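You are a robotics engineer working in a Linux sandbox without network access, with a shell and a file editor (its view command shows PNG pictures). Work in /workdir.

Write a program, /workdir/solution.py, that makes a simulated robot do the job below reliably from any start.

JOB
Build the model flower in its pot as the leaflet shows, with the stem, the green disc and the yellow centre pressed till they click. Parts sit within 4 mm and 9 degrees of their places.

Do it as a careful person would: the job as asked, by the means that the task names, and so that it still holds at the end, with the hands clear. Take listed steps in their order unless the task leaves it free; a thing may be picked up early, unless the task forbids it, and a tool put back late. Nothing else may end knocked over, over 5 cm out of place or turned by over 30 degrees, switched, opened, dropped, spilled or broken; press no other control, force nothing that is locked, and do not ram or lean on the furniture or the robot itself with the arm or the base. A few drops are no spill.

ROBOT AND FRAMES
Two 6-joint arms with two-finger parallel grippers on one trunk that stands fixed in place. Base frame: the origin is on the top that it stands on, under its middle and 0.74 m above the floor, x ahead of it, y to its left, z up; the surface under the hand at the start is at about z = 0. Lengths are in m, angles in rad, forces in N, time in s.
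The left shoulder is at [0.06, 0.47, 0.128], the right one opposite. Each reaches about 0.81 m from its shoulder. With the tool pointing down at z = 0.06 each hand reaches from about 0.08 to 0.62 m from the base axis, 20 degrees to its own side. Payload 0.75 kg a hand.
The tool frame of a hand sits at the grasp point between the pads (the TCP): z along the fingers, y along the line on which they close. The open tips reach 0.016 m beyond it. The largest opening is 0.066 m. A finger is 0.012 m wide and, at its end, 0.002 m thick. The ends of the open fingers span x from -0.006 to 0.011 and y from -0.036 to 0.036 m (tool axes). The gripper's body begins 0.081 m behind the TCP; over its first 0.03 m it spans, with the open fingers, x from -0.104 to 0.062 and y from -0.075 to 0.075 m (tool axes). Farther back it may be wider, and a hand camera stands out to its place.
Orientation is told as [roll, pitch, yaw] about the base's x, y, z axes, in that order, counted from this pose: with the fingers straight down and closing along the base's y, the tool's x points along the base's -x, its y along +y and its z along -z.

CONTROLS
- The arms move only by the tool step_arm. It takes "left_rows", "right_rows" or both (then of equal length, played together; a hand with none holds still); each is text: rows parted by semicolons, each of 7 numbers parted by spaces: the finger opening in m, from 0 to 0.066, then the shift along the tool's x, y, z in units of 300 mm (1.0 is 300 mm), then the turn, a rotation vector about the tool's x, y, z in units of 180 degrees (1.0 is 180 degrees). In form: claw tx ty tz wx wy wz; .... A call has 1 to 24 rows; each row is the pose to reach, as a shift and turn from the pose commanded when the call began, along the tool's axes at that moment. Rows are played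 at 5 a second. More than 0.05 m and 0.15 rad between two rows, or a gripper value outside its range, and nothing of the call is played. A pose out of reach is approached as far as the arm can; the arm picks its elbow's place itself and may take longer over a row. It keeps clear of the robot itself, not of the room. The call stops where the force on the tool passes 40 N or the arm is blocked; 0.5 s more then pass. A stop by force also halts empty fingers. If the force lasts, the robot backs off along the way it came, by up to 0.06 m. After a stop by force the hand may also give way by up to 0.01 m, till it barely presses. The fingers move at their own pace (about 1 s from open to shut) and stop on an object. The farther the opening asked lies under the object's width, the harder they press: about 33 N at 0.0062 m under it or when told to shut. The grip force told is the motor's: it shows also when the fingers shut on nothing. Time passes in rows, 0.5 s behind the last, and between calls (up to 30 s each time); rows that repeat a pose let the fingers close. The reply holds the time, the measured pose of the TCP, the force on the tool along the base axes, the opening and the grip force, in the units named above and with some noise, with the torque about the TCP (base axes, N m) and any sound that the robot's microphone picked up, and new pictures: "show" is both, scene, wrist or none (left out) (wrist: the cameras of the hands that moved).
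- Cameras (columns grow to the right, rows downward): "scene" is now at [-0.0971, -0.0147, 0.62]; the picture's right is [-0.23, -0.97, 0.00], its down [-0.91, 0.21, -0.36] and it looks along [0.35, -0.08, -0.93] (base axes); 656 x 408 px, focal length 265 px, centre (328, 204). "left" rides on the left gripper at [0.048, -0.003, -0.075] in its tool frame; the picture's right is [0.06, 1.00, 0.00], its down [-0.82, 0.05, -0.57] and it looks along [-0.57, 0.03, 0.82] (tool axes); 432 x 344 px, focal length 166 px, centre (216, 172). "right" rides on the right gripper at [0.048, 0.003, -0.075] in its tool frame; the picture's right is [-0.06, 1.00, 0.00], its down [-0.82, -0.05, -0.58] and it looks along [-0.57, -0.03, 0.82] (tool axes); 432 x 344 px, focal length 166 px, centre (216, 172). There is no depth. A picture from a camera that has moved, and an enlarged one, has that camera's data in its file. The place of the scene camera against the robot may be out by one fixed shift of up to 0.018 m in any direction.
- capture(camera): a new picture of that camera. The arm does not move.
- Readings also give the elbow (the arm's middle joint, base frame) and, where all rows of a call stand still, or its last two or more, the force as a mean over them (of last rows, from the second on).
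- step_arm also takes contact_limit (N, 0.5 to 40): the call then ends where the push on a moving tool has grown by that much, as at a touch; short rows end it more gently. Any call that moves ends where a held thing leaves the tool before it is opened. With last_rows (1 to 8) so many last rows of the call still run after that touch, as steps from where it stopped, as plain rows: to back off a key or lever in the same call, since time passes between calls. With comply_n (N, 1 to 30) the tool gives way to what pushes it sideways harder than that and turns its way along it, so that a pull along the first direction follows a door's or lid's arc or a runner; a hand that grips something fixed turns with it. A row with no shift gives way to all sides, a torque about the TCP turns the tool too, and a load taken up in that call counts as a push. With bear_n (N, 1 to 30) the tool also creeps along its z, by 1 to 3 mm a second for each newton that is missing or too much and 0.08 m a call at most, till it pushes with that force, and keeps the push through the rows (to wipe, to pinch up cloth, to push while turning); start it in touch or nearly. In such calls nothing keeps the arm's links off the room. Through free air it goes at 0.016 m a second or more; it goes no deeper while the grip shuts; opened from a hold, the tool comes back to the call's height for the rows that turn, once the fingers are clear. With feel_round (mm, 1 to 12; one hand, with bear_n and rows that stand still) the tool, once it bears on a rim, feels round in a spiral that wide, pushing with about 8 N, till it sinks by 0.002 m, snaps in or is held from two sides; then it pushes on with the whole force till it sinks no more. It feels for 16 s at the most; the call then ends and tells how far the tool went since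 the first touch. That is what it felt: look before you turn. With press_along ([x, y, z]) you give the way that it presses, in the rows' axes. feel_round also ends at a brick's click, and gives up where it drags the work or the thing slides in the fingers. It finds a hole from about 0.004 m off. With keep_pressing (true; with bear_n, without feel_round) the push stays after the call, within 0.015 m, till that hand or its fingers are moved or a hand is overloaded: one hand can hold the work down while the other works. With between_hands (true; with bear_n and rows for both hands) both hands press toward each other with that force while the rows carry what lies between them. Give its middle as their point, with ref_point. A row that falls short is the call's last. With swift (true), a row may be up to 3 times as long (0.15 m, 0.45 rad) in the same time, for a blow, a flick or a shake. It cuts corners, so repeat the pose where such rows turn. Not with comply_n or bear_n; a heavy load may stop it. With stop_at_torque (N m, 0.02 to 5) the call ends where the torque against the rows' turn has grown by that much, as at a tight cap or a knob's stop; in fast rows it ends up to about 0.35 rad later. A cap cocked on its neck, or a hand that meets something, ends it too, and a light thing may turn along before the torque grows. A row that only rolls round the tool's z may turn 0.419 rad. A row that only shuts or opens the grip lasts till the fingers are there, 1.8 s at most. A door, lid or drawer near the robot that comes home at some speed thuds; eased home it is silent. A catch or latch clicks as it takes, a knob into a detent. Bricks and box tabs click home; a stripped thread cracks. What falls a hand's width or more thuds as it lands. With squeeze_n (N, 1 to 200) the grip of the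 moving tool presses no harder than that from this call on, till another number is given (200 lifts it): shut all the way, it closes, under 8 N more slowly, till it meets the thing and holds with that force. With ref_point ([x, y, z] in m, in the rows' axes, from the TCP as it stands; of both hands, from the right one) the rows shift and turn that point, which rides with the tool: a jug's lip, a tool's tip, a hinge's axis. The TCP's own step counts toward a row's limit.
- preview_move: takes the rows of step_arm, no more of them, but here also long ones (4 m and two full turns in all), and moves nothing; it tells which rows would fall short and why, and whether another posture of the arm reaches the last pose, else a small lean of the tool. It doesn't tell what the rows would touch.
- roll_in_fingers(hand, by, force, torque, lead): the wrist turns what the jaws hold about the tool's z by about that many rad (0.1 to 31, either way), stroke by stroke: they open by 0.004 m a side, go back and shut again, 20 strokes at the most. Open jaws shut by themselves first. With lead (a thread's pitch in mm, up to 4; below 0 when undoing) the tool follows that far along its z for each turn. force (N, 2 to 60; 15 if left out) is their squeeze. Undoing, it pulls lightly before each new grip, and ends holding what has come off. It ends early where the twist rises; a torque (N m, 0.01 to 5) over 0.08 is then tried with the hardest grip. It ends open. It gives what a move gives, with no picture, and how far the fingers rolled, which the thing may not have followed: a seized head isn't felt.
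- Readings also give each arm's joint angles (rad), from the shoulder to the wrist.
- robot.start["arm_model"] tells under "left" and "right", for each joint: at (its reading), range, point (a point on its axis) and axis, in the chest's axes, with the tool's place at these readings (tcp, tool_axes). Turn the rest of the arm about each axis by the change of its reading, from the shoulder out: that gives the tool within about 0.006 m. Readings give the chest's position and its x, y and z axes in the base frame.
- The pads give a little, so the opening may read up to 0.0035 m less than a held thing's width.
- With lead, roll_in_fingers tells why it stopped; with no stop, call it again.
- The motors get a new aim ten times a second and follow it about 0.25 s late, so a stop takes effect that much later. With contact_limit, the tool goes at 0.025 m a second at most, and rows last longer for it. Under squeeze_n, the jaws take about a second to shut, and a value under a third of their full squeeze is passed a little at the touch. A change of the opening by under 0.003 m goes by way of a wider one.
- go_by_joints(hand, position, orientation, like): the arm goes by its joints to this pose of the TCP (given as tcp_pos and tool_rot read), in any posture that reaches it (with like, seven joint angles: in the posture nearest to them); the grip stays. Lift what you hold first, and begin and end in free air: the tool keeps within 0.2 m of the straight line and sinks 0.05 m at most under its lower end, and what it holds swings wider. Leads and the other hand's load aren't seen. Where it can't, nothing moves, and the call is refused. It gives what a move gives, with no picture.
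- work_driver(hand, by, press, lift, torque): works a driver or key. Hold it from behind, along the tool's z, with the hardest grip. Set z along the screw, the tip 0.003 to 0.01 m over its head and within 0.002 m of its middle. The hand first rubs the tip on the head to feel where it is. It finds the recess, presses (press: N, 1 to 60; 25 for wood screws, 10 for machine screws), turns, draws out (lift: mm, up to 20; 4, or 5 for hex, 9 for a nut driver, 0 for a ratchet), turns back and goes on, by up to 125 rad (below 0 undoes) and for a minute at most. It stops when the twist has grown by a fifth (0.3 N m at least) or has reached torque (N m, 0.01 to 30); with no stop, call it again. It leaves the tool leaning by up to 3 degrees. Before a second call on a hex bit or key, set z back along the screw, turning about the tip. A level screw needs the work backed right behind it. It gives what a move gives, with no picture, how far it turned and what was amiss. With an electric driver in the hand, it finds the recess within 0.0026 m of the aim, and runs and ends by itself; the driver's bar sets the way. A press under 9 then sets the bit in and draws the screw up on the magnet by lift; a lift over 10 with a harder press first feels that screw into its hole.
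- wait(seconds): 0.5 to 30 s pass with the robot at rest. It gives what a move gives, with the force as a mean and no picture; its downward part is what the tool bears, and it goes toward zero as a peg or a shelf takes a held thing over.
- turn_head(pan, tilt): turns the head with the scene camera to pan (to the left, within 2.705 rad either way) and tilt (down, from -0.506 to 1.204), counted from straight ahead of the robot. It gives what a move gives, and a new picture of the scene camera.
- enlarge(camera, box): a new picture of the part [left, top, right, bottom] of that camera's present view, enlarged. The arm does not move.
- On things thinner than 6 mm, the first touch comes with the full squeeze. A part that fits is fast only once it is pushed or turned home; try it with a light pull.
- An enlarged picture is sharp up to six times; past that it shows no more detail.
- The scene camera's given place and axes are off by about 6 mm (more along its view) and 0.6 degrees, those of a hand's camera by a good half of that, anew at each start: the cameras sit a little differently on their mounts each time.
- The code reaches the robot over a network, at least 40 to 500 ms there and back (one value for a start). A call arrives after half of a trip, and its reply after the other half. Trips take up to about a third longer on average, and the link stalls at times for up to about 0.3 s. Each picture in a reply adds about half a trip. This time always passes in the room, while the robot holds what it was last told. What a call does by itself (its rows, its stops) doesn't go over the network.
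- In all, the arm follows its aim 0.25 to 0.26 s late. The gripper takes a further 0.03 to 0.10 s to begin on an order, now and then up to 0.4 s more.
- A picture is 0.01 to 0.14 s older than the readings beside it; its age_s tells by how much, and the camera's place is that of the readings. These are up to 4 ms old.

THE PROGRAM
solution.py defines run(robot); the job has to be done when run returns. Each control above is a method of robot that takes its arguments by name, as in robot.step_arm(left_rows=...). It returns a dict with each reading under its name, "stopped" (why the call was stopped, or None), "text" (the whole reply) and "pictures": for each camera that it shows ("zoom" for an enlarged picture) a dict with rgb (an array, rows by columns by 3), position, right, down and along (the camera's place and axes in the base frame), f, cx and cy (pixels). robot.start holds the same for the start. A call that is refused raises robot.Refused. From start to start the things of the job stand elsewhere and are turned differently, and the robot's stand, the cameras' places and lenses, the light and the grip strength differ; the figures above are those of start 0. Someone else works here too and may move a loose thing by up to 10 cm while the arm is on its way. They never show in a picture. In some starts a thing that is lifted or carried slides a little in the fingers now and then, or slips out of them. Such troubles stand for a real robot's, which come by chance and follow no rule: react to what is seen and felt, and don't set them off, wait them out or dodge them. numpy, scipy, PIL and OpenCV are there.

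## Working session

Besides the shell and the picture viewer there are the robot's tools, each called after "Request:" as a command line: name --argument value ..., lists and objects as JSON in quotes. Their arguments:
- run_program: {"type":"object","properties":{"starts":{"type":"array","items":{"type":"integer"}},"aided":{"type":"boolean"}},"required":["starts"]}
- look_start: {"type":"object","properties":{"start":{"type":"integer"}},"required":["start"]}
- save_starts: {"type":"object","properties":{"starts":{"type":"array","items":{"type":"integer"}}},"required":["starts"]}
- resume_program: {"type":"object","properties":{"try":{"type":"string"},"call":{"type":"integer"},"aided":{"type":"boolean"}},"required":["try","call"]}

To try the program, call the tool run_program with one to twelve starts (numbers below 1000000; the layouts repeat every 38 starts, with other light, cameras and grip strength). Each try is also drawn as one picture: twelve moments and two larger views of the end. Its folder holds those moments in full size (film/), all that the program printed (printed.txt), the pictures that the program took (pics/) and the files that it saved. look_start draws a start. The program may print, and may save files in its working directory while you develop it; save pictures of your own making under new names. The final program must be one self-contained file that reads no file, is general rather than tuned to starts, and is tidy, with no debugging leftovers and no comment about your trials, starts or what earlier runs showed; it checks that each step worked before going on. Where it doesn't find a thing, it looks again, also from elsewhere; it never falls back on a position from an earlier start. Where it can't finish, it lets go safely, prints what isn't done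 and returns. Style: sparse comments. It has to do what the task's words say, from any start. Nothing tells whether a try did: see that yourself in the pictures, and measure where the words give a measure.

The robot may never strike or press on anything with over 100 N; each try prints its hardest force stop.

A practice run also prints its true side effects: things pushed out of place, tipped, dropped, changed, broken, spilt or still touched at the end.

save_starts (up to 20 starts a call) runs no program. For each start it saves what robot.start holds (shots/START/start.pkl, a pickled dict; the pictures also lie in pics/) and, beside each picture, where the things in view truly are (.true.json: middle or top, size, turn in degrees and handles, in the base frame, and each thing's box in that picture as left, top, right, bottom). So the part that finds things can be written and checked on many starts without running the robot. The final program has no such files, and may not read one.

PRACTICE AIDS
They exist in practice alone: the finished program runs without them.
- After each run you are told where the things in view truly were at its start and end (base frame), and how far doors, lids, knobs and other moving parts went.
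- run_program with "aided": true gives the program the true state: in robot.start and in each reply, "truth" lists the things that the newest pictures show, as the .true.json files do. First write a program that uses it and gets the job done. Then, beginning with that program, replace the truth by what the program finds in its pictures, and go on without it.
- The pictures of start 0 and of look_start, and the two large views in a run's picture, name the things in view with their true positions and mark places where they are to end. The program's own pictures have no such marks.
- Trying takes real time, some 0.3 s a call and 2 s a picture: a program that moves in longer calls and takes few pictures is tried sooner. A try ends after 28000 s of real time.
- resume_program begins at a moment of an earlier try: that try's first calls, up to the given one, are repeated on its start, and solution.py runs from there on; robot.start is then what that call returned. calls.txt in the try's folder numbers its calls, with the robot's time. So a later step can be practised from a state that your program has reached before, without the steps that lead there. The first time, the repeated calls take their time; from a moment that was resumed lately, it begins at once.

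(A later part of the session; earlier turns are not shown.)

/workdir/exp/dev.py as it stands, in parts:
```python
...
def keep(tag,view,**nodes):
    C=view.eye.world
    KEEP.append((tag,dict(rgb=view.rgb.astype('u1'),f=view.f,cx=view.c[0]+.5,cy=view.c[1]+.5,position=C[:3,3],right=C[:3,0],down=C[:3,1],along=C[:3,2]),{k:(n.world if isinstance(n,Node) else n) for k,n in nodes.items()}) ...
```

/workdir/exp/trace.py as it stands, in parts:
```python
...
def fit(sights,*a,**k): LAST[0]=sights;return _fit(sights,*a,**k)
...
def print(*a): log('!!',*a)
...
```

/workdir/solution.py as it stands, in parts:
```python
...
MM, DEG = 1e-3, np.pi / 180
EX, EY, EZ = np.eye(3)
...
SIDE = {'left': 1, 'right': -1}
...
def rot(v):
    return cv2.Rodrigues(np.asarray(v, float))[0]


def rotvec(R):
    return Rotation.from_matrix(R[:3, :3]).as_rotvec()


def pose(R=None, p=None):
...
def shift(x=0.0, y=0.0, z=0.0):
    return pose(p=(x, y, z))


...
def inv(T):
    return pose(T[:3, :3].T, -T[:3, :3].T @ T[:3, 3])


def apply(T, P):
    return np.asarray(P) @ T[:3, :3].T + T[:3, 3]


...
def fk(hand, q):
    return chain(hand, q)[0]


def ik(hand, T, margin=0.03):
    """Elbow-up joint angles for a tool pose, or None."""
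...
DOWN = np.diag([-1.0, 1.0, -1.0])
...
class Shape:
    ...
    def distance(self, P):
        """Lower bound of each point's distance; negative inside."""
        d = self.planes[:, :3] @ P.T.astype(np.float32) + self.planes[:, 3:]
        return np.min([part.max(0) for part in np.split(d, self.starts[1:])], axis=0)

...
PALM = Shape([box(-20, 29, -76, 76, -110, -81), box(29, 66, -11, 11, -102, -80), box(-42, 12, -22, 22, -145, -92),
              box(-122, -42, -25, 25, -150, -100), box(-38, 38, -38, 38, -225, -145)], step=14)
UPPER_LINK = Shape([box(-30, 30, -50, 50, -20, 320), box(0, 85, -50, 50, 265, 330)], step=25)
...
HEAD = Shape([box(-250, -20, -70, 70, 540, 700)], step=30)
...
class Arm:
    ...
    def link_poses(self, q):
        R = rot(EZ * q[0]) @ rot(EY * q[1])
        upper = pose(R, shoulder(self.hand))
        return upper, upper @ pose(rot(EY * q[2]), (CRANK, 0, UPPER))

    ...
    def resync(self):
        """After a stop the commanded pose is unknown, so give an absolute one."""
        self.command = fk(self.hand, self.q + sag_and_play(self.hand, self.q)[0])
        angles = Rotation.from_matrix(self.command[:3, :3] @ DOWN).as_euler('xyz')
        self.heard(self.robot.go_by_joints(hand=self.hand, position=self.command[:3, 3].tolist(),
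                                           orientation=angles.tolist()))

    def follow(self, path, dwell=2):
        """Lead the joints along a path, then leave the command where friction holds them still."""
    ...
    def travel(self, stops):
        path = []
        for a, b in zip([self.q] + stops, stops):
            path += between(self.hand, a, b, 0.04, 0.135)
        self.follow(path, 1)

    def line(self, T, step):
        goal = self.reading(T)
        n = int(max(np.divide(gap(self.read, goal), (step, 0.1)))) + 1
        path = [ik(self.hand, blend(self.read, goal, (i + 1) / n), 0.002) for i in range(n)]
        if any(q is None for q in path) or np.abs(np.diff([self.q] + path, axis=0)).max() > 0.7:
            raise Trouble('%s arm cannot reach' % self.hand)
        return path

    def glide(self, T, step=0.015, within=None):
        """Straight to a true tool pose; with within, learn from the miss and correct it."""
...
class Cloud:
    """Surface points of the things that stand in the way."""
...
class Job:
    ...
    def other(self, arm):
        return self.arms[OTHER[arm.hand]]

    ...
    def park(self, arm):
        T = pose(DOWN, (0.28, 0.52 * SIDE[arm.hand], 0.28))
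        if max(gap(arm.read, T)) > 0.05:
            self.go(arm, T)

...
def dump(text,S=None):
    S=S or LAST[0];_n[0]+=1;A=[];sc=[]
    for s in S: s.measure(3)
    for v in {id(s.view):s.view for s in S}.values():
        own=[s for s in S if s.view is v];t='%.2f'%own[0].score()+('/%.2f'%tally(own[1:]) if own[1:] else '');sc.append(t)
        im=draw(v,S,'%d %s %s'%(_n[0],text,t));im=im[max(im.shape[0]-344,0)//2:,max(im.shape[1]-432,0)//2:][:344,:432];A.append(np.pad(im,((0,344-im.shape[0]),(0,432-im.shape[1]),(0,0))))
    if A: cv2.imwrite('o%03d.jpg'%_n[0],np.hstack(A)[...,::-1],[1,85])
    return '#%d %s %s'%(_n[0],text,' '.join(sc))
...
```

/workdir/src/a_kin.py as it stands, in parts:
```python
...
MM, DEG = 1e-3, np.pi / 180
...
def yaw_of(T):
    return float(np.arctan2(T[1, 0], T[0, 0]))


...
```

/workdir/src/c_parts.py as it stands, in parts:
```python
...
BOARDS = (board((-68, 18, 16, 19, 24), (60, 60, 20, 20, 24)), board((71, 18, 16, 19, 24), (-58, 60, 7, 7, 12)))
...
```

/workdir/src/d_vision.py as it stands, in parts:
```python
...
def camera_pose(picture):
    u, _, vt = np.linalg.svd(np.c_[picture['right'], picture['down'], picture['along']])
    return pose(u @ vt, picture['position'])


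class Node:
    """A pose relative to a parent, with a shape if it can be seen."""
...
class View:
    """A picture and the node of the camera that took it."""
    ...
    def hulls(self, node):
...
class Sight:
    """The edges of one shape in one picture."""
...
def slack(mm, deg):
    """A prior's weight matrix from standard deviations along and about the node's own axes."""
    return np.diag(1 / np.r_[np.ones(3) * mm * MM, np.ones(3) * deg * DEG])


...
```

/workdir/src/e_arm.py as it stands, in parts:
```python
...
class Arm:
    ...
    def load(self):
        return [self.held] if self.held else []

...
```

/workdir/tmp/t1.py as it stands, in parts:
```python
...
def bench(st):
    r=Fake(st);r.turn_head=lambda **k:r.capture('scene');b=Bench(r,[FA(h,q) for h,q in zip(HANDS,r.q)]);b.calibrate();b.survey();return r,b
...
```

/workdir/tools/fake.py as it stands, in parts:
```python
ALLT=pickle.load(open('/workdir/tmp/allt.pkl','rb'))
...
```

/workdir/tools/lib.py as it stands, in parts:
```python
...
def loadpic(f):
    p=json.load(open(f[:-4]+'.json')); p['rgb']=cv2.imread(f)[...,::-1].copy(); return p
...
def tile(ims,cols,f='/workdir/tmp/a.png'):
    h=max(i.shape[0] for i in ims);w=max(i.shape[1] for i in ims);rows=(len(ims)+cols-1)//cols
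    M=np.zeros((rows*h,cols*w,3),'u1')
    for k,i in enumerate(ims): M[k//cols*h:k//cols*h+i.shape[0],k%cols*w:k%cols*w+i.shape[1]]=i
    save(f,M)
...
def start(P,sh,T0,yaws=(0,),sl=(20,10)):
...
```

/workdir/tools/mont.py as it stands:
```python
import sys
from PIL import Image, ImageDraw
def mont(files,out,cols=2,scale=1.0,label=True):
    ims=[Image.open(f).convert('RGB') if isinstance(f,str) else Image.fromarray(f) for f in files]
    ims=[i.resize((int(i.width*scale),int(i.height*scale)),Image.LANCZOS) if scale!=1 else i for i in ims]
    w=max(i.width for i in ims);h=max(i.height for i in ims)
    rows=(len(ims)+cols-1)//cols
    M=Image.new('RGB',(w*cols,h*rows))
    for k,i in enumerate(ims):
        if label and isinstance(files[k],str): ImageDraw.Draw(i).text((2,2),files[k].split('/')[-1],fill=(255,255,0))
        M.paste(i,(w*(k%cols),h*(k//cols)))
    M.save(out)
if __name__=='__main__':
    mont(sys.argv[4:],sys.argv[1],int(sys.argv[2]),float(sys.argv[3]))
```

```bash
cd /workdir; rm -f tmp/a.png; r=runs/023_start7; python3 tools/mont.py tmp/a.png 3 1 $r/o107.jpg $r/o110.jpg $r/o158.jpg $r/o164.jpg $r/o174.jpg $r/o194.jpg; python3 tools/lg.py 023 5 | cut -c1-600
```

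```text
21 #1 b0 l13 pot(310,40;87) pin#2 stem(383,209,24;0,0,-88).87 <pick l:middle/16:45- ins l:middle/16:45-> aim#6(-0.5,0.4,0.2).92 g14.3 <ins l:middle/16:45-> w#9(-1.2,0,39.5)? w#10(-0.4,1.8,17.5)? w#11(-0.1,0.8,16.8)? w#12(-2.0,-0.6,12.0)? w#13(0.1,0.8,17.5)? w#14(-0.2,-0.1,11.3)? heard: snap sits#15(0.2,-0.1,-3.3;-0,1,2)T 
146 #16 b1 l12 pot(310,39;87) pin#17 leaf(447,-51,14;-0,49,92).82 <pick l:r10:12- ins l:r10:12-> aim#21(0.1,0.3,0.7).82 g10.9 <ins l:r10:12-> w#24(1.7,1.7,41.6) w#25(-0.7,0,20.6) w#26(-2.0,-1.0,14.6) w#27(0.5,0.5,17.3) w#28(-1.8,-1.1,14.6) w#29(0.5,0.3,18.3) w#30(-2.6,-1.1,14.6) w#31(0,0.5,18.8) w#32(-2.8,-1.4,14.6) w#33(-0.3,1.4,18.8) w#34(-2.8,-1.3,14.7) !! the leaf would not go in. 
279 #35 b1 l11 pot(309,40;88) <ins l:r10:10-> w#37(1.7,1.3,41.3) w#38(0.1,0.5,19.9) w#39(-3.3,-3.2,14.6) w#40(-1.2,-1.1,19.8) w#41(-0.4,-0.4,18.1) w#42(-2.7,-2.5,14.7) w#43(0.8,1.1,18.1) w#44(-0.3,-0.2,13.8) w#45(-0.2,-2.3,19.4) w#46(0.2,0,18.4) w#47(-2.9,-3.0,14.6) w#48(0.6,1.4,17.8) w#49(-2.1,-1.2,14.5) !! the leaf would not go in. ASIDE 
404 #51 b1 l12 pot(309,40;88) pin#52 leaf(116,30,13;-1,50,-44).89 <pick r:r10:6- ins r:r10:6-> aim#56(-0.4,-0.8,0.3).79 g9.8 <rest r:r10:12- ins r:r10:12-> 
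480 #59 b1 l12 pot(309,40;88) pin#60 leaf(50,-139,13;1,50,34).78 <pick r:r10:12- ins r:r10:12-> aim#65(0,0.6,1.0).74 g10.7 load#66(-1,-4,-0;3,1,4).57 <rest r:r10:12- ins r:r10:12-> 
550 #68 b1 l12 pot(309,40;88) pin#69 leaf(415,-371,14;-1,50,-53).83 <pick r:r10:12- ins r:r10:12-> aim#74(-0.7,-0.8,-0.8).60 g10.3 <ins r:r10:12-> w#77(2.2,-3.7,39.6) w#78(0.9,-0.1,17.9) w#79(-0.5,0.1,9.1) sits#80(0.6,-0.5,0.8;1,2,-1)T 
643 #81 b2 l11 pot(309,40;87) pin#82 leaf(482,194,18;-179,-33,56).84 <pick l:b34:122- pass r:r10:-30+ ins r:r10:-30+> aim#85(0.2,0.8,-0.8).92 g32.7 <pass r:r10:-30+ ins r:r10:-30+> aim#92(0.8,0.2,-0.6).68 g11.7 <ins r:r10:-31+> !! no free way for the right arm. 
744 #94 b2 l10 pot(309,40;88) <ins r:r10:-31+> !! no free way for the right arm. ASIDE load#95(0,0,3;-0,-5,1).74 
780 #96 b2 l11 pot(309,40;88) pin#97 leaf(152,67,13;32,45,-146).78 <pick l:r10:-30+ rest l:r10:12- ins l:r10:12-> aim#102(-0.1,-0.3,-0.5).75 g9.9 <rest l:r10:12- ins l:r10:12-> 
840 #105 b2 l11 pot(309,40;88) pin#106 leaf(535,434,14;-1,49,-114).82 <pick l:r10:12- ins l:r10:12-> aim#109(0.9,-0.2,-0.6).80 g12.6 <ins l:r10:12-> w#112(2.8,0.3,42.5) w#113(0.1,0.9,19.1) w#114(-2.1,-1.3,14.5) w#115(0.8,1.5,17.9) w#116(-0.1,-0.4,18.8) w#117(-2.5,-1.6,14.5) w#118(0.3,1.2,19.3) w#119(-1.8,-1.0,14.5) w#120(-0.1,0.1,19.6) w#121(-2.6,-1.0,14.6) w#122(-0.7,-0.2,18.5) w#123(-3.0,-1.0,14.8) !! the leaf would not go in. 
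975 #124 b2 l10 pot(310,40;88) <ins l:r10:8-> w#126(1.7,1.2,39.6) w#127(-0.7,1.2,18.1) w#128(0.1,0.6,17.9) w#129(0.5,0.5,9.9) sits#130(1.1,-0.1,0.3;0,3,1)T 
1035 #131 b3 l10 pot(309,40;87) pin#132 disc(426,-129,35;0,0,-142).96 <pick r:peg/9:25- ins r:peg/9:25-> aim#136(-0.1,-0.2,-0.1).95 g7.4 #138 socket 0.95 <ins r:peg/9:25-> w#140(-0.9,-3.1,36.0) w#141(0.6,1.2,12.7) w#142(-0.1,-0.1,13.2) w#143(-0.9,0.3,9.1) heard: snap sits#144(-1.7,-0.5,-2.5;0,-0,-0)T 
1144 #145 b4 l9 pot(311,40;88) pin#146 petal(130,206,10;-2,18,-33).88 <pick l:r9:-20+ ins l:r9:-20+> aim#151(0,0.9,0.6).90 g8.8 <ins l:r9:-20+> w#154(-2.8,-2.0,35.8) w#155(-0.1,-0.1,11.9) w#156(-0.5,-0.4,4.2) sits#157(0.7,0.3,2.3;-5,8,0)F PRESS petal aim#158(-3.4,-2.7,-35.0).93 
1246 #159 b5 l8 pot(311,40;87) pin#160 petal(328,272,17;-1,18,-81).91 <pick l:r9:10- ins l:r9:10-> aim#163(0.4,0.5,0.2).94 g9.1 <ins l:r9:10-> w#166(2.2,-1.9,32.8) w#167(0.5,0.4,13.5) w#168(-0.1,0.3,2.4) sits#169(0.7,-0.3,0.9;0,6,0)T 
1326 #170 b6 l7 pot(311,40;87) pin#171 petal(239,-113,25;8,31,-155).91 <pick r:r9:-30+ ins r:r9:-30+> aim#175(0.8,0.7,-0.5).92 g8.4 <ins r:r9:-30+> w#178(-4.6,2.3,33.7)? w#179(-0.4,-0.6,10.6)? w#180(-0.1,0,5.1)? sits#181(0.7,0.3,1.1;0,7,-0)T 
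1412 #182 b7 l6 pot(311,39;87) pin#183 petal(545,-335,10;1,18,102).89 <pick r:r9:-40+ ins r:r9:-40+> aim#187(0.2,0.4,0.6).89 g8.0 load#188(5,0,-0;-0,-0,0).92 <ins r:r9:-40+> load#189(5,-0,-0;-1,-0,0).85 w#190(-0.5,-2.6,32.9) w#191(-0.7,0,12.0) w#192(-0.3,-0.2,5.9) sits#193(0.7,-0.3,1.4;3,7,-0)T 
1496 #194 b8 l5 pot(311,40;87) pin#195 petal(292,-315,10;-2,20,-32).82 <pick r:r9:20+ ins r:r9:20+> aim#200(0,1.4,-7.1).85 g8.6 load#201(2,-1,-4;-4,-1,1).80 <ins r:r9:19+> load#202(2,-2,-3;-7,-1,-1).90 w#203(4.6,-5.7,29.6) w#204(1.9,-1.9,10.5) w#205(0,0.1,7.9) w#206(-0.1,-0.1,-0.2) sits#207(0.7,0.2,0.9;1,6,0)T 
1602 #208 b9 l4 pot(310,40;87) pin#209 petal(288,-20,12;5,20,-161).76 <pick l:r9:20+ ins l:r9:20+> BODY aim#210(-37.2,17.5,-364.2).00 g16.2 !! the petal is not where it was. BODY 
1646 #211 b9 l4 pot(310,40;87) BODY stops so far: 1 stops so far: 1 stops so far: 1 stops so far: 1 stops so far: 1 stops so far: 1 pin#212 petal(351,170,17;2,24,-77).89 <pick l:r9:-40- ins l:r9:-40-> stops so far: 1 stops so far: 1 stops so far: 1 stops so far: 1 aim#213(1.4,1.6,-63.5).94 stops so far: 1 stops so far: 1 aim#214(1.7,-0.8,-20.9).90 stops so far: 1 stops so far: 1 stops so far: 1 aim#215(0.5,-1.1,-20.5).89 stops so far: 1 aim#216(2.2,-1.2,-0.6).89 stops so far: 1 stops so far: 1 stops so far: 1 aim#217(-2.0,0.1,1.4).89 stops so far: 1 g9.0 stops so far: 1 <ins l:r9:-41-> stops s
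1856 #235 b9 l4 pot(317,41;92) stops so far: 1 stops so far: 1 pin#236 petal(458,338,11;-0,20,51).91 <pick l:r9:-20+ ins l:r9:-20+> stops so far: 1 aim#237(2.5,-0.7,-58.5).91 stops so far: 1 stops so far: 1 stops so far: 1 aim#238(-0.7,-0.3,-19.2).90 stops so far: 1 aim#239(-0.6,-0.8,-1.1).90 stops so far: 1 stops so far: 1 stops so far: 1 aim#240(-0.9,0.2,0.4).92 stops so far: 1 g9.1 stops so far: 1 <ins l:r9:-20+> stops so far: 1 stops so far: 1 w#243(-2.6,0.3,33.8) stops so far: 1 stops so far: 1 stops so far: 1 w#244(0.5,0.3,11.8) stops so far: 1 w#245(-0.4,0.3,3.4)? stops so far: 1 stops 
1940 #247 b10 l3 pot(317,43;92) stops so far: 1 stops so far: 1 stops so far: 1 pin#248 petal(269,-43,12;2,21,-164).87 <pick l:r9:20+ ins l:r9:20+> stops so far: 1 stops so far: 1 stops so far: 1 stops so far: 1 aim#249(-2.0,7.0,-67.7).91 stops so far: 1 stops so far: 1 aim#250(1.8,-2.4,-20.6).88 stops so far: 1 aim#251(-0.7,-0.9,-19.8).91 stops so far: 1 stops so far: 1 stops so far: 1 aim#252(0.3,-1.9,0.6).87 stops so far: 1 stops so far: 1 stops so far: 1 aim#253(1.3,0,-1.5).88 stops so far: 1 g8.4 stops so far: 1 <ins l:r9:17+> stops so far: 1 stops so far: 1 w#256(-1.0,-2.9,38.8)? stops s
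2084 #267 b10 l2 pot(317,42;93) <ins l:r9:17+> stops so far: 1 stops so far: 1 stops so far: 1 w#269(-1.6,-0.8,34.9)? stops so far: 1 w#270(0.5,0.1,11.8)? stops so far: 1 w#271(-0.9,1.3,9.8)? stops so far: 1 stops so far: 1 w#272(0.6,0.2,13.1)? stops so far: 1 w#273(-0.4,0.3,5.8)? stops so far: 1 stops so far: 1 stops so far: 1 stops so far: 1 sits#274(0.8,0.2,0.7;-0,7,-0)T stops so far: 1 stops so far: 1 stops so far: 1 
2143 #275 b11 l2 pot(318,42;94) stops so far: 1 stops so far: 1 pin#276 petal(251,324,17;56,6,155).92 <pick l:r9:-20+ ins l:r9:-20+> stops so far: 1 aim#277(0.4,-3.1,-62.1).78 stops so far: 1 stops so far: 1 aim#278(1.0,2.9,-19.0).76 stops so far: 1 aim#279(0.3,-0.6,-20.0).77 stops so far: 1 stops so far: 1 stops so far: 1 aim#280(1.2,-0.7,-8.5).77 stops so far: 1 stops so far: 1 stops so far: 1 aim#281(1.1,-1.1,-8.2).76 stops so far: 1 stops so far: 1 g22.2 !! the left hand missed the petal. stops so far: 1 stops so far: 1 stops so far: 1 
2190 #282 b11 l2 pot(318,42;94) stops so far: 1 stops so far: 1 pin#283 petal(243,314,17;50,7,156).91 <pick l:r9:-20- ins l:r9:-20-> stops so far: 1 aim#284(-0.2,-3.0,-57.8).83 stops so far: 1 stops so far: 1 aim#285(0.4,0.6,-21.3).84 stops so far: 1 stops so far: 1 stops so far: 1 aim#286(-1.0,1.0,-7.7).85 STOPl40 g23.9 
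2225 #287 b11 l2 pot(318,42;94) pin#288 petal(243,312,16;50,7,156).87 <pick l:r9:-30+ ins l:r9:-30+> aim#292(0.2,-0.6,-8.2).73 STOPl40 g22.5 
2273 #293 b11 l2 pot(318,42;94) pin#294 petal(242,311,16;50,6,157).91 <pick l:r9:-30- ins l:r9:-30-> aim#297(-1.4,0.7,-7.7).76 STOPl40 g22.6 
2311 #298 b11 l2 pot(318,42;94) pin#299 petal(240,310,16;50,7,157).87 <pick l:r9:-10+ ins l:r9:-10+> aim#301(1.8,0.7,-20.6).77 STOPl41 g23.1 
2350 #302 b11 l2 pot(318,42;94) pin#303 petal(240,307,16;50,6,157).91 <pick l:r9:-10- ins l:r9:-10-> aim#308(-1.9,2.0,-8.6).85 g21.8 !! the left hand missed the petal. 
2395 #309 b11 l2 pot(318,42;94) pin#310 petal(236,295,16;51,6,160).87 <pick l:r9:-30+ ins l:r9:-30+> aim#314(-0.2,-0.2,-8.4).78 STOPl40 g22.3 
2445 #315 b11 l2 pot(318,42;94) pin#316 petal(235,293,16;51,6,160).88 <pick l:r9:20- rest l:r9:-20+ ins l:r9:-20+> aim#317(-0.2,-1.6,-61.7).87 BODY BODY BODY aim#318(9.3,1.2,-76.1).77 BODY aim#319(12.1,2.5,-77.9).79 BODY BODY BODY aim#320(26.5,6.1,-109.5).83 BODY BODY BODY aim#321(34.9,2.4,-140.3).83 g24.3 !! the left hand missed the petal. BODY 
2500 #322 b11 l2 pot(318,42;94) pin#323 petal(234,293,16;51,6,160).89 <pick l:r9:-30- ins l:r9:-30-> aim#324(-18.2,2.2,-45.5).79 STOPl40 g21.1 
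2525 #325 b11 l2 pot(318,42;94) pin#326 petal(237,284,16;50,6,160).90 <pick l:b26:-26+ rest l:r9:-20+ ins l:r9:-20+> aim#330(2.8,5.3,-4.9).80 STOPl40 g30.8 
2574 #331 b11 l2 pot(318,42;94) pin#332 petal(236,284,16;63,1,164).85 <pick l:b3:89- pass r:r9:-50+ ins r:r9:-50+> aim#335(4.2,5.7,-24.8).81 STOPl40 g9.9 
2611 #336 b11 l2 pot(317,42;94) pin#337 petal(237,284,15;63,1,164).87 <pick l:b3:89- pass r:r9:-50+ ins r:r9:-50+> aim#340(0.4,1.5,-19.9).74 STOPl44 g16.3 
2653 #341 b11 l2 pot(317,42;94) pin#342 petal(237,284,15;62,0,165).87 <pick l:b3:79- pass r:r9:-50+ ins r:r9:-50+> aim#346(-0.6,-0.9,0.1).91 g2.8 <pass r:r9:-50+ ins r:r9:-50+> aim#352(0.1,-0.6,0.7).89 g8.6 <ins r:r9:-50+> w#355(-11.6,-1.7,16.9)? w#356(-6.5,-2.1,12.9)? w#357(-3.2,-0.6,12.4)? w#359(-2.6,-0.5,13.1)? w#360(-2.6,-0.5,13.1)? w#361(5.9,0.1,13.5)? w#362(-2.7,0.8,12.1)? w#363(-1.3,-0.4,12.8)? w#365(-6.1,-20.5,0.8)? w#366(-6.1,-20.5,0.8)? heard: thud |  sits#367(-1.7,-1.8,3.7;7,-5,2)N !! the petal did not stay in. 
2826 #368 b11 l1 pot(318,41;93) SEARCH petal !! cannot find a petal. 
2926 #369 b11 l1 pot(318,41;93) SEARCH petal pin#370 petal(509,40,8;54,-3,-82).72 <NONE> !! no way found to bring the petal to its place. 
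3009 #371 b11 l2 pot(318,41;93) pin#372 petal(505,39,9;47,2,-82).76 <NONE> !! no way found to bring the petal to its place. !! Not done: petal, centre. real 2493 cpu 168
```

View /workdir/tmp/a.png

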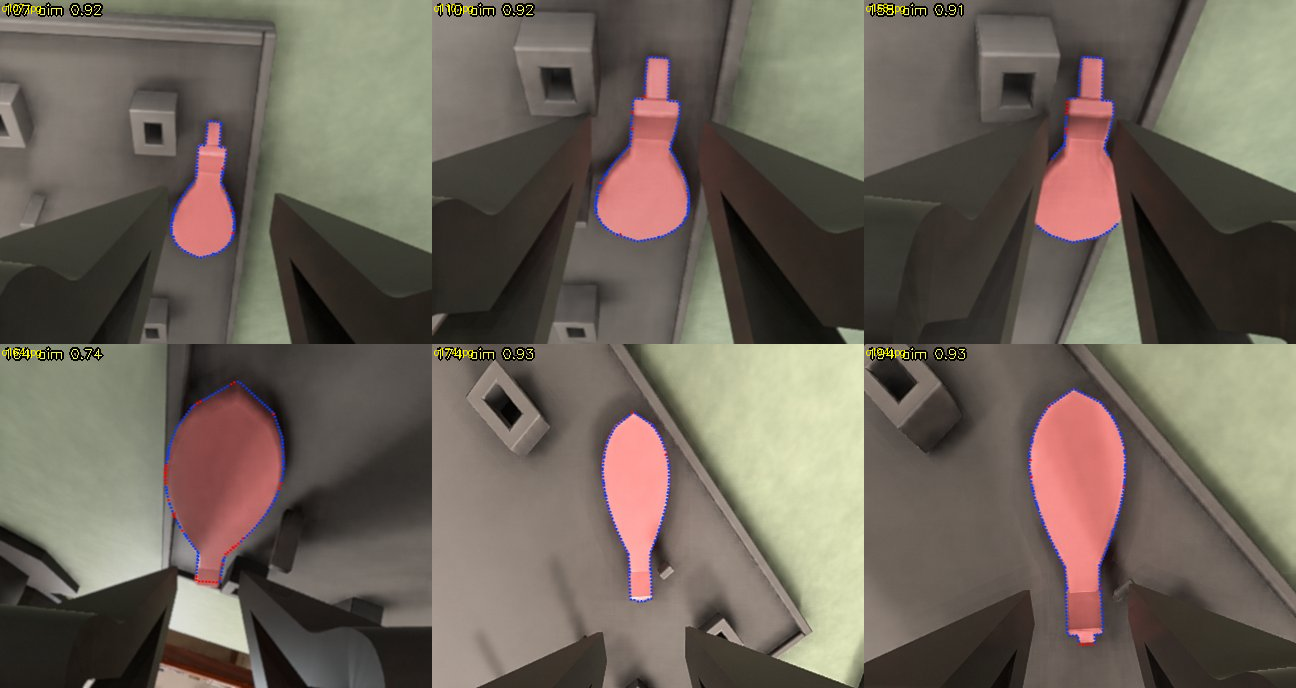

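```bash
cd /workdir; sed -i -E '/>> stops so far: [0-9]+$/d' runs/023_start*/log.txt; cat tools/lib.py | head -50; ls runs/023_start7 | grep -v jpg; ls runs/023_start7/pics | head -20; ls runs/023_start7/pics | wc -l; head -30 runs/023_start7/calls.txt | cut -c1-120
```

```text
import glob,pickle,json,sys,time,os
for _f in sorted(glob.glob('/workdir/src/*.py')): exec(compile(open(_f).read(),_f,'exec'))
np.set_printoptions(precision=3,suppress=True,linewidth=170)
def pics(run):
    L=pickle.load(open(f'/workdir/runs/{run}/log.pkl','rb'))
    return [(l[1],list(l[3]['pictures'].values())[0],l[5],l) for l in L if l[3].get('pictures')]
def loadpic(f):
    p=json.load(open(f[:-4]+'.json')); p['rgb']=cv2.imread(f)[...,::-1].copy(); return p
def save(f,im): cv2.imwrite(f,im[...,::-1])
def draw(view,sights,s=2,text=''):
    im=cv2.resize(np.clip(view.rgb,0,255).astype('u1'),None,fx=s,fy=s,interpolation=cv2.INTER_CUBIC)
    for si in sights:
        if si.view is not view: continue
        for (P,n,e,c),m in zip(si.sets,si.matches()):
            uv=view.pixels(apply(view.seen(si.node),P))
            for a,b in zip(uv,m):
                cv2.circle(im,tuple(np.round(((a+0.5)*s-0.5)*16).astype(int)),int(7*s),(0,60,255) if b>0.5 else (255,0,0),-1,cv2.LINE_AA,4)
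    if text:
        cv2.putText(im,text,(3,14),0,0.45,(0,0,0),3);cv2.putText(im,text,(3,14),0,0.45,(255,255,0),1)
    return im
def tile(ims,cols,f='/workdir/tmp/a.png'):
    h=max(i.shape[0] for i in ims);w=max(i.shape[1] for i in ims);rows=(len(ims)+cols-1)//cols
    M=np.zeros((rows*h,cols*w,3),'u1')
    for k,i in enumerate(ims): M[k//cols*h:k//cols*h+i.shape[0],k%cols*w:k%cols*w+i.shape[1]]=i
    save(f,M)
def fit_shape(build,p,sig,sights,free,iters=8,reg=None,reach=(6,4)):
    """Bundle: shape params p (dict name->value; sig name->prior sd) and the nodes in free."""
    names=[n for n in sig]; p0=dict(p); prior={n:n.T.copy() for n in free}; nodes=list(free)
    for it in range(iters):
        sh=build(p)
        for s in sights: s.node.shape=sh
        fit(sights,free,reach if it<iters-3 else (4,3),prior)
        # tie points to shape edges
        allv=lambda sh:np.vstack(sh.pieces+sh.holes)
        V=allv(sh); dV=[(allv(build({**p,n:p[n]+0.01}))-V)/0.01 for n in names]
        rows=[];rs=[]
        for s in sights:
            loops=[P for P,_ in s.view.hulls(s.node)]+sh.holes
            A=np.vstack(loops);B=np.vstack([np.roll(P,-1,0) for P in loops])
            ia=np.linalg.norm(A[:,None]-V,axis=2).argmin(1);ib=np.linalg.norm(B[:,None]-V,axis=2).argmin(1)
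            C=s.view.eye.world;N0=s.node.world
            for (P,nm,e,c),err in zip(s.sets,s.errors()):
                t=np.clip(((P[:,None]-A)*(B-A)).sum(2)/(((B-A)**2).sum(1)+1e-15),0,1)
                k=np.linalg.norm(A+t[...,None]*(B-A)-P[:,None],axis=2).argmin(1);t=t[np.arange(len(P)),k][:,None]
                Xw=apply(N0,P);cc=apply(inv(C),Xw)
                pull=(np.c_[nm,-(nm*cc[:,:2]).sum(1)/cc[:,2]]*s.view.f/cc[:,2:])@C[:3,:3].T
                J=np.zeros((len(P),len(names)+6*len(nodes)))
                for j,d in enumerate(dV): J[:,j]=((pull@N0[:3,:3])*(d[ia[k]]*(1-t)+d[ib[k]]*t)).sum(1)
                for j,n in enumerate(nodes):
                    sg=s.node.follows(n)-s.view.eye.follows(n)
calls.txt
film
film.png
keep.pkl
log.txt
pics
printed.txt
solution.py
000_left.json
000_left.png
000_right.json
000_right.png
000_scene.json
000_scene.png
001_scene.json
001_scene.png
006_left.json
006_left.png
008_left.json
008_left.png
014_right.json
014_right.png
016_right.json
016_right.png
017_zoom.json
017_zoom.png
018_zoom.json
018_zoom.png
1160
1 1.3 s turn_head
2 2.7 s go_by_joints
3 7.1 s step_arm
4 8.8 s step_arm
5 9.2 s capture
6 11.1 s step_arm
7 11.5 s capture
8 12.8 s go_by_joints
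9 16.8 s step_arm
10 18.6 s step_arm
11 19.0 s capture
12 20.9 s step_arm
13 21.2 s capture
14 21.8 s enlarge
15 22.4 s enlarge
16 23.1 s capture
17 23.9 s enlarge
18 24.5 s enlarge
19 25.2 s capture
20 26.0 s enlarge
21 26.6 s enlarge
22 27.3 s enlarge
23 28.5 s enlarge
24 30.1 s enlarge
25 31.8 s enlarge
26 32.6 s enlarge
27 33.6 s enlarge
28 34.7 s enlarge
29 35.7 s enlarge
30 36.7 s enlarge
```

```bash
cd /workdir; cat tools/fake.py; cat runs/023_start7/pics/017_zoom.json; echo; cat runs/023_start7/printed.txt | head -20 | cut -c1-200; python3 - <<'E'
exec(open('tools/lib.py').read())
exec(open('tools/fake.py').read())
for s in (5,6,7):
    K=pickle.load(open(f'runs/023_start{s}/keep.pkl','rb'))
    print([ (o['name'],o['centre'],o.get('yaw')) for o in ALLT[s] if 'board' in o['name'] or 'tray' in o['name']])
    for n,W in K[:14:2]:
        print(n,[( (T[:2,3]*1e3).round(1),round(yaw_of(T)/DEG,1)) for k,i,T in W[1:4]])
E
```

```text
ALLT=pickle.load(open('/workdir/tmp/allt.pkl','rb'))
def from_truth(o):
    if 'yaw' not in o: return
    n=o['name'];c=np.array(o['centre']);R=rot(EZ*o['yaw']*DEG)@rot(EY*o['tilt']*DEG)
    for k,sh in (('pot',POT),('petal',PETAL),('leaflet',LEAFLET),('leaf',LEAF),('stem parts',BOARDS[0]),('blossom parts',BOARDS[1]),('stem',STEM),('disc',DISC),('centre',CENTRE)):
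        if k in n: return Node(pose(R,c-R@sh.middle),shape=sh)
class Fake:
    def __init__(s,st,run='022'):
        s.K=pickle.load(open(f'/workdir/runs/{run}_start{st}/keep.pkl','rb'));s.wide=s.K[0][1];s.truth=s.K[0][2]['truth'];s.q=s.K[0][2]['q']
        T=[k[1]['rgb'] for k in s.K[1:17]];s.mos=np.vstack([np.hstack(T[4*i:4*i+4]) for i in range(4)]);s.n=0
    def capture(s,camera): return {'pictures':{camera:s.wide}}
    def enlarge(s,camera,box):
        l,t,r,b=box;k=min(656/(r-l),408/(b-t));w,h=round((r-l)*k),round((b-t)*k);s.n+=1
        M=np.array([[4/k,0,4*l+2/k-.5],[0,4/k,4*t+2/k-.5]])
        src=s.mos if k>2.5 else cv2.GaussianBlur(s.mos,(0,0),1.4/k)
        im=cv2.warpAffine(src,M,(w,h),flags=cv2.INTER_LINEAR|cv2.WARP_INVERSE_MAP)
        return {'pictures':{'zoom':{**s.wide,'rgb':im,'f':s.wide['f']*k,'cx':(s.wide['cx']-l)*k,'cy':(s.wide['cy']-t)*k}}}
{"position": [-0.0808, -0.0001, 0.6315], "right": [-0.0012, -1.0, 0.0], "down": [-0.8625, 0.001, -0.5061], "along": [0.5061, -0.0006, -0.8625], "f": 996.1, "cx": 1027.0, "cy": -107.5, "age_s": 0.025}
 1964 !! The flower is built.
[('blossom parts board', [0.33, -0.195, 0.012], -90.0), ('stem parts board', [0.32, 0.264, 0.012], -85.0)]
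1 [(array([599.8,  -9.7]), -94.4), (array([320. , 264.1]), -85.3), (array([ 329.9, -194.8]), -90.0)]
35 [(array([599.8,  -9.7]), -94.4), (array([320. , 264.1]), -85.3), (array([ 329.9, -194.8]), -90.0)]
59 [(array([599.8,  -9.7]), -94.4), (array([320. , 264.1]), -85.3), (array([ 329.9, -194.8]), -90.0)]
81 [(array([599.8,  -9.7]), -94.4), (array([320. , 264.1]), -85.3), (array([ 329.9, -194.8]), -90.0)]
96 [(array([599.8,  -9.7]), -94.4), (array([320. , 264.1]), -85.3), (array([ 329.9, -194.8]), -90.0)]
124 [(array([599.8,  -9.7]), -94.4), (array([320. , 264.1]), -85.3), (array([ 329.9, -194.8]), -90.0)]
145 [(array([599.1,  -9.7]), -94.4), (array([320. , 264.1]), -85.3), (array([ 329.9, -194.8]), -90.0)]
[('blossom parts board', [0.204, -0.19, 0.012], -92.0)]
1 [(array([505.7,  67. ]), -89.6), (array([230. , 274.9]), -90.0), (array([ 203.6, -190.3]), -91.6)]
27 [(array([505.7,  67. ]), -89.6), (array([230. , 274.9]), -90.0), (array([ 203.5, -190.3]), -91.6)]
46 [(array([505.7,  67. ]), -89.6), (array([230. , 274.9]), -90.0), (array([ 203.6, -190.3]), -91.6)]
72 [(array([548.9,  79.1]), -74.6), (array([230. , 274.9]), -90.0), (array([ 203.5, -190.3]), -91.6)]
96 [(array([505.8,  67. ]), -89.6), (array([230. , 274.9]), -90.0), (array([ 203.6, -190.3]), -91.6)]
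114 [(array([504.6,  67.1]), -89.9), (array([230. , 277.4]), -90.0), (array([ 203.5, -190.3]), -91.6)]
147 [(array([504.6,  67.1]), -89.9), (array([230. , 277.4]), -90.0), (array([ 203.6, -190.3]), -91.6)]
[('stem parts board', [0.29, 0.166, 0.012], -90.0), ('blossom parts board', [0.33, -0.295, 0.012], -90.0)]
1 [(array([593.4, -32.6]), -93.9), (array([289.8, 167.2]), -90.4), (array([ 329.7, -294.7]), -89.9)]
33 [(array([593.4, -32.6]), -93.9), (array([289.8, 167.1]), -90.4), (array([ 329.7, -294.7]), -89.9)]
54 [(array([593.5, -32.7]), -93.9), (array([289.8, 167.1]), -90.4), (array([ 329.7, -294.7]), -89.9)]
79 [(array([593.8, -32.7]), -93.9), (array([289.8, 167.1]), -90.3), (array([ 329.7, -294.7]), -89.9)]
105 [(array([593.7, -32.7]), -93.9), (array([289.8, 167.1]), -90.4), (array([ 329.7, -294.7]), -89.9)]
125 [(array([593.8, -32.7]), -93.9), (array([290.3, 166.6]), -90.4), (array([ 329.7, -294.7]), -90.0)]
153 [(array([593.9, -32.7]), -93.9), (array([290.3, 166.6]), -90.4), (array([ 329.7, -294.7]), -89.9)]
```

```bash
cd /workdir; cat > tmp/t4.py <<'E'
exec(open('tools/lib.py').read())
ims=[]
for s in (5,7):
    K=pickle.load(open(f'runs/023_start{s}/keep.pkl','rb'));W=K[0][1]
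    fs=sorted(glob.glob(f'runs/023_start{s}/pics/0[0-2]*_zoom.png'))[2:4]
    for f,(k,i,T),sh in zip(fs,W[2:4],BOARDS):
        p=loadpic(f);v=View(p,Node(camera_pose(p)));n=Node(T,shape=sh)
        fit([Sight(v,n)],{v.eye:slack(20,.1)},(50,30,20,10,5,3))
        im=v.rgb.astype('u1').copy()
        for _,uv in v.hulls(n): cv2.polylines(im,[np.round(uv*16).astype('i4')],True,(255,0,0),1,cv2.LINE_AA,4)
        ims.append(im)
tile(ims,2)
E
rm -f tmp/a.png; python3 tmp/t4.py
```

```text
(no output)
```

View /workdir/tmp/a.png

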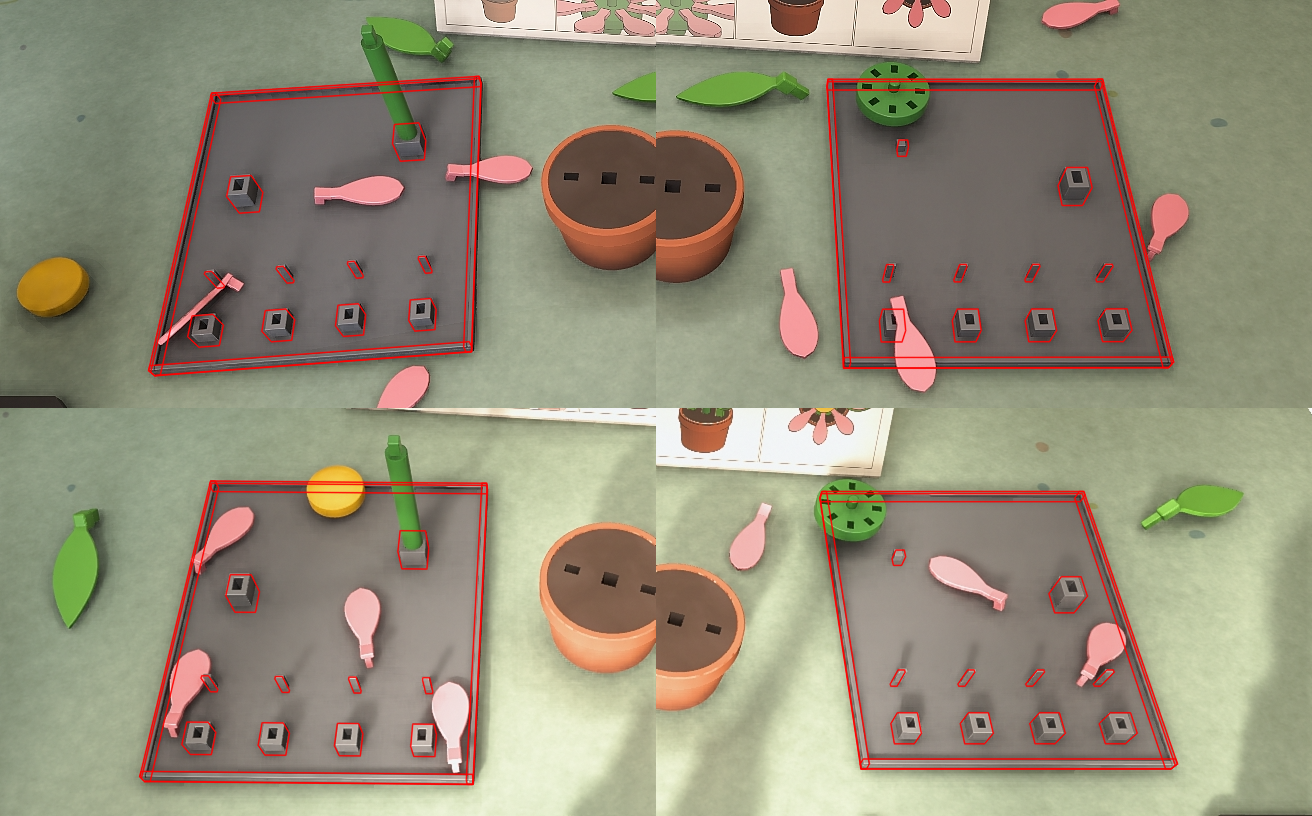

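```bash
cd /workdir; cat mk.sh; cat > exp/e24.py <<'E'

import pickle
def run(robot):
    job=Job(robot);rng=np.random.default_rng(int(robot.start['left_tcp_pos'][0]*1e4+robot.start['right_tcp_pos'][2]*1e5))
    for arm in job.arms.values():
        arm.resync();job.park(arm)
    P=[];F=[]
    for arm in job.arms.values():
        n=0;other=job.other(arm)
        cl=Cloud([job.bench.mast,Node(shape=HEAD)]+arm.base+other.base+other.body)
        while n<110:
            p=rng.uniform((-.1,-.6,0.01),(.45,.6,.35)) 
            if rng.random()<.6: p[2]=0.025
            T=pose(rot(rng.normal(0,.7,3)*[1,1,0])@rot(EZ*rng.uniform(0,7))@DOWN,p)
            q=ik(arm.hand,T,0.08)
            if q is None: continue
            up,_=arm.link_poses(q)
            own=UPPER_LINK.distance(apply(inv(up)@T,PALM.dots)).min()
            if min(own,PALM.distance(apply(inv(T),cl.P)).min())>0.05 and rng.random()<.9: continue
            n+=1
            qs=[arm.q+(q-arm.q)*s for s in np.r_[np.linspace(0,.7,13)[1:],np.linspace(.7,1,13)[1:]]]
            rows='; '.join(' '.join('%.6f'%v for v in (0.066,*D[:3,3]/.3,*rotvec(D)/np.pi)) for D in [inv(arm.command)@fk(arm.hand,x) for x in qs])
            try: r=robot.preview_move(**{arm.hand+'_rows':rows});t={k:v for k,v in r.items() if k!='pictures'}
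            except robot.Refused as e: t={'text':'REFUSED '+str(e)}
            P.append((arm.hand,qs,other.q,t))
    for arm in job.arms.values():
        s=SIDE[arm.hand]
        for p,lean in (((.3,.12*s,.19),(0,0,0)),((.2,.04*s,.22),(-.5*s,0,0)),((.3,.42*s,.09),(0,-.2,0))):
            T=pose(rot(lean)@DOWN,p)
            arm.travel([ik(arm.hand,shift(z=.1)@T),ik(arm.hand,shift(z=.03)@T)])
            for x,y,z in ((0,0,3),(0,0,0),(0,0,-3),(0,0,3),(0,0,0),(0,0,-3),(0,0,8),(0,0,3),(0,0,0),(1,0,0),(1,0,-3),(0,1,-3),(0,1,-6),(-2,-2,-6),(-2,-2,-9),(0,0,10),(5,0,10),(-5,0,10),(0,5,10),(0,-5,10),(0,0,3),(0,0,2),(0,0,1),(0,0,0)):
                q0=arm.q;path=arm.line(shift(x*MM,y*MM,z*MM)@T,0.004 if z>2 else 0.001)
                arm.follow(path,1);F.append((arm.hand,p,(x,y,z),q0,path,arm.q))
            arm.glide(shift(z=.1)@T)
        job.park(arm)
    pickle.dump((P,F),open('keep.pkl','wb'))
E
cat src/*.py exp/e24.py > solution.py; rm -f tmp/a.png; python3 tools/mont.py tmp/a.png 1 1 runs/023_start6/o082.jpg runs/023_start7/o120.jpg runs/023_start5/o355.jpg  runs/023_start6/o104.jpg
```

```text
cat src/*.py exp/trace.py > solution.py && python -c "import solution"
```

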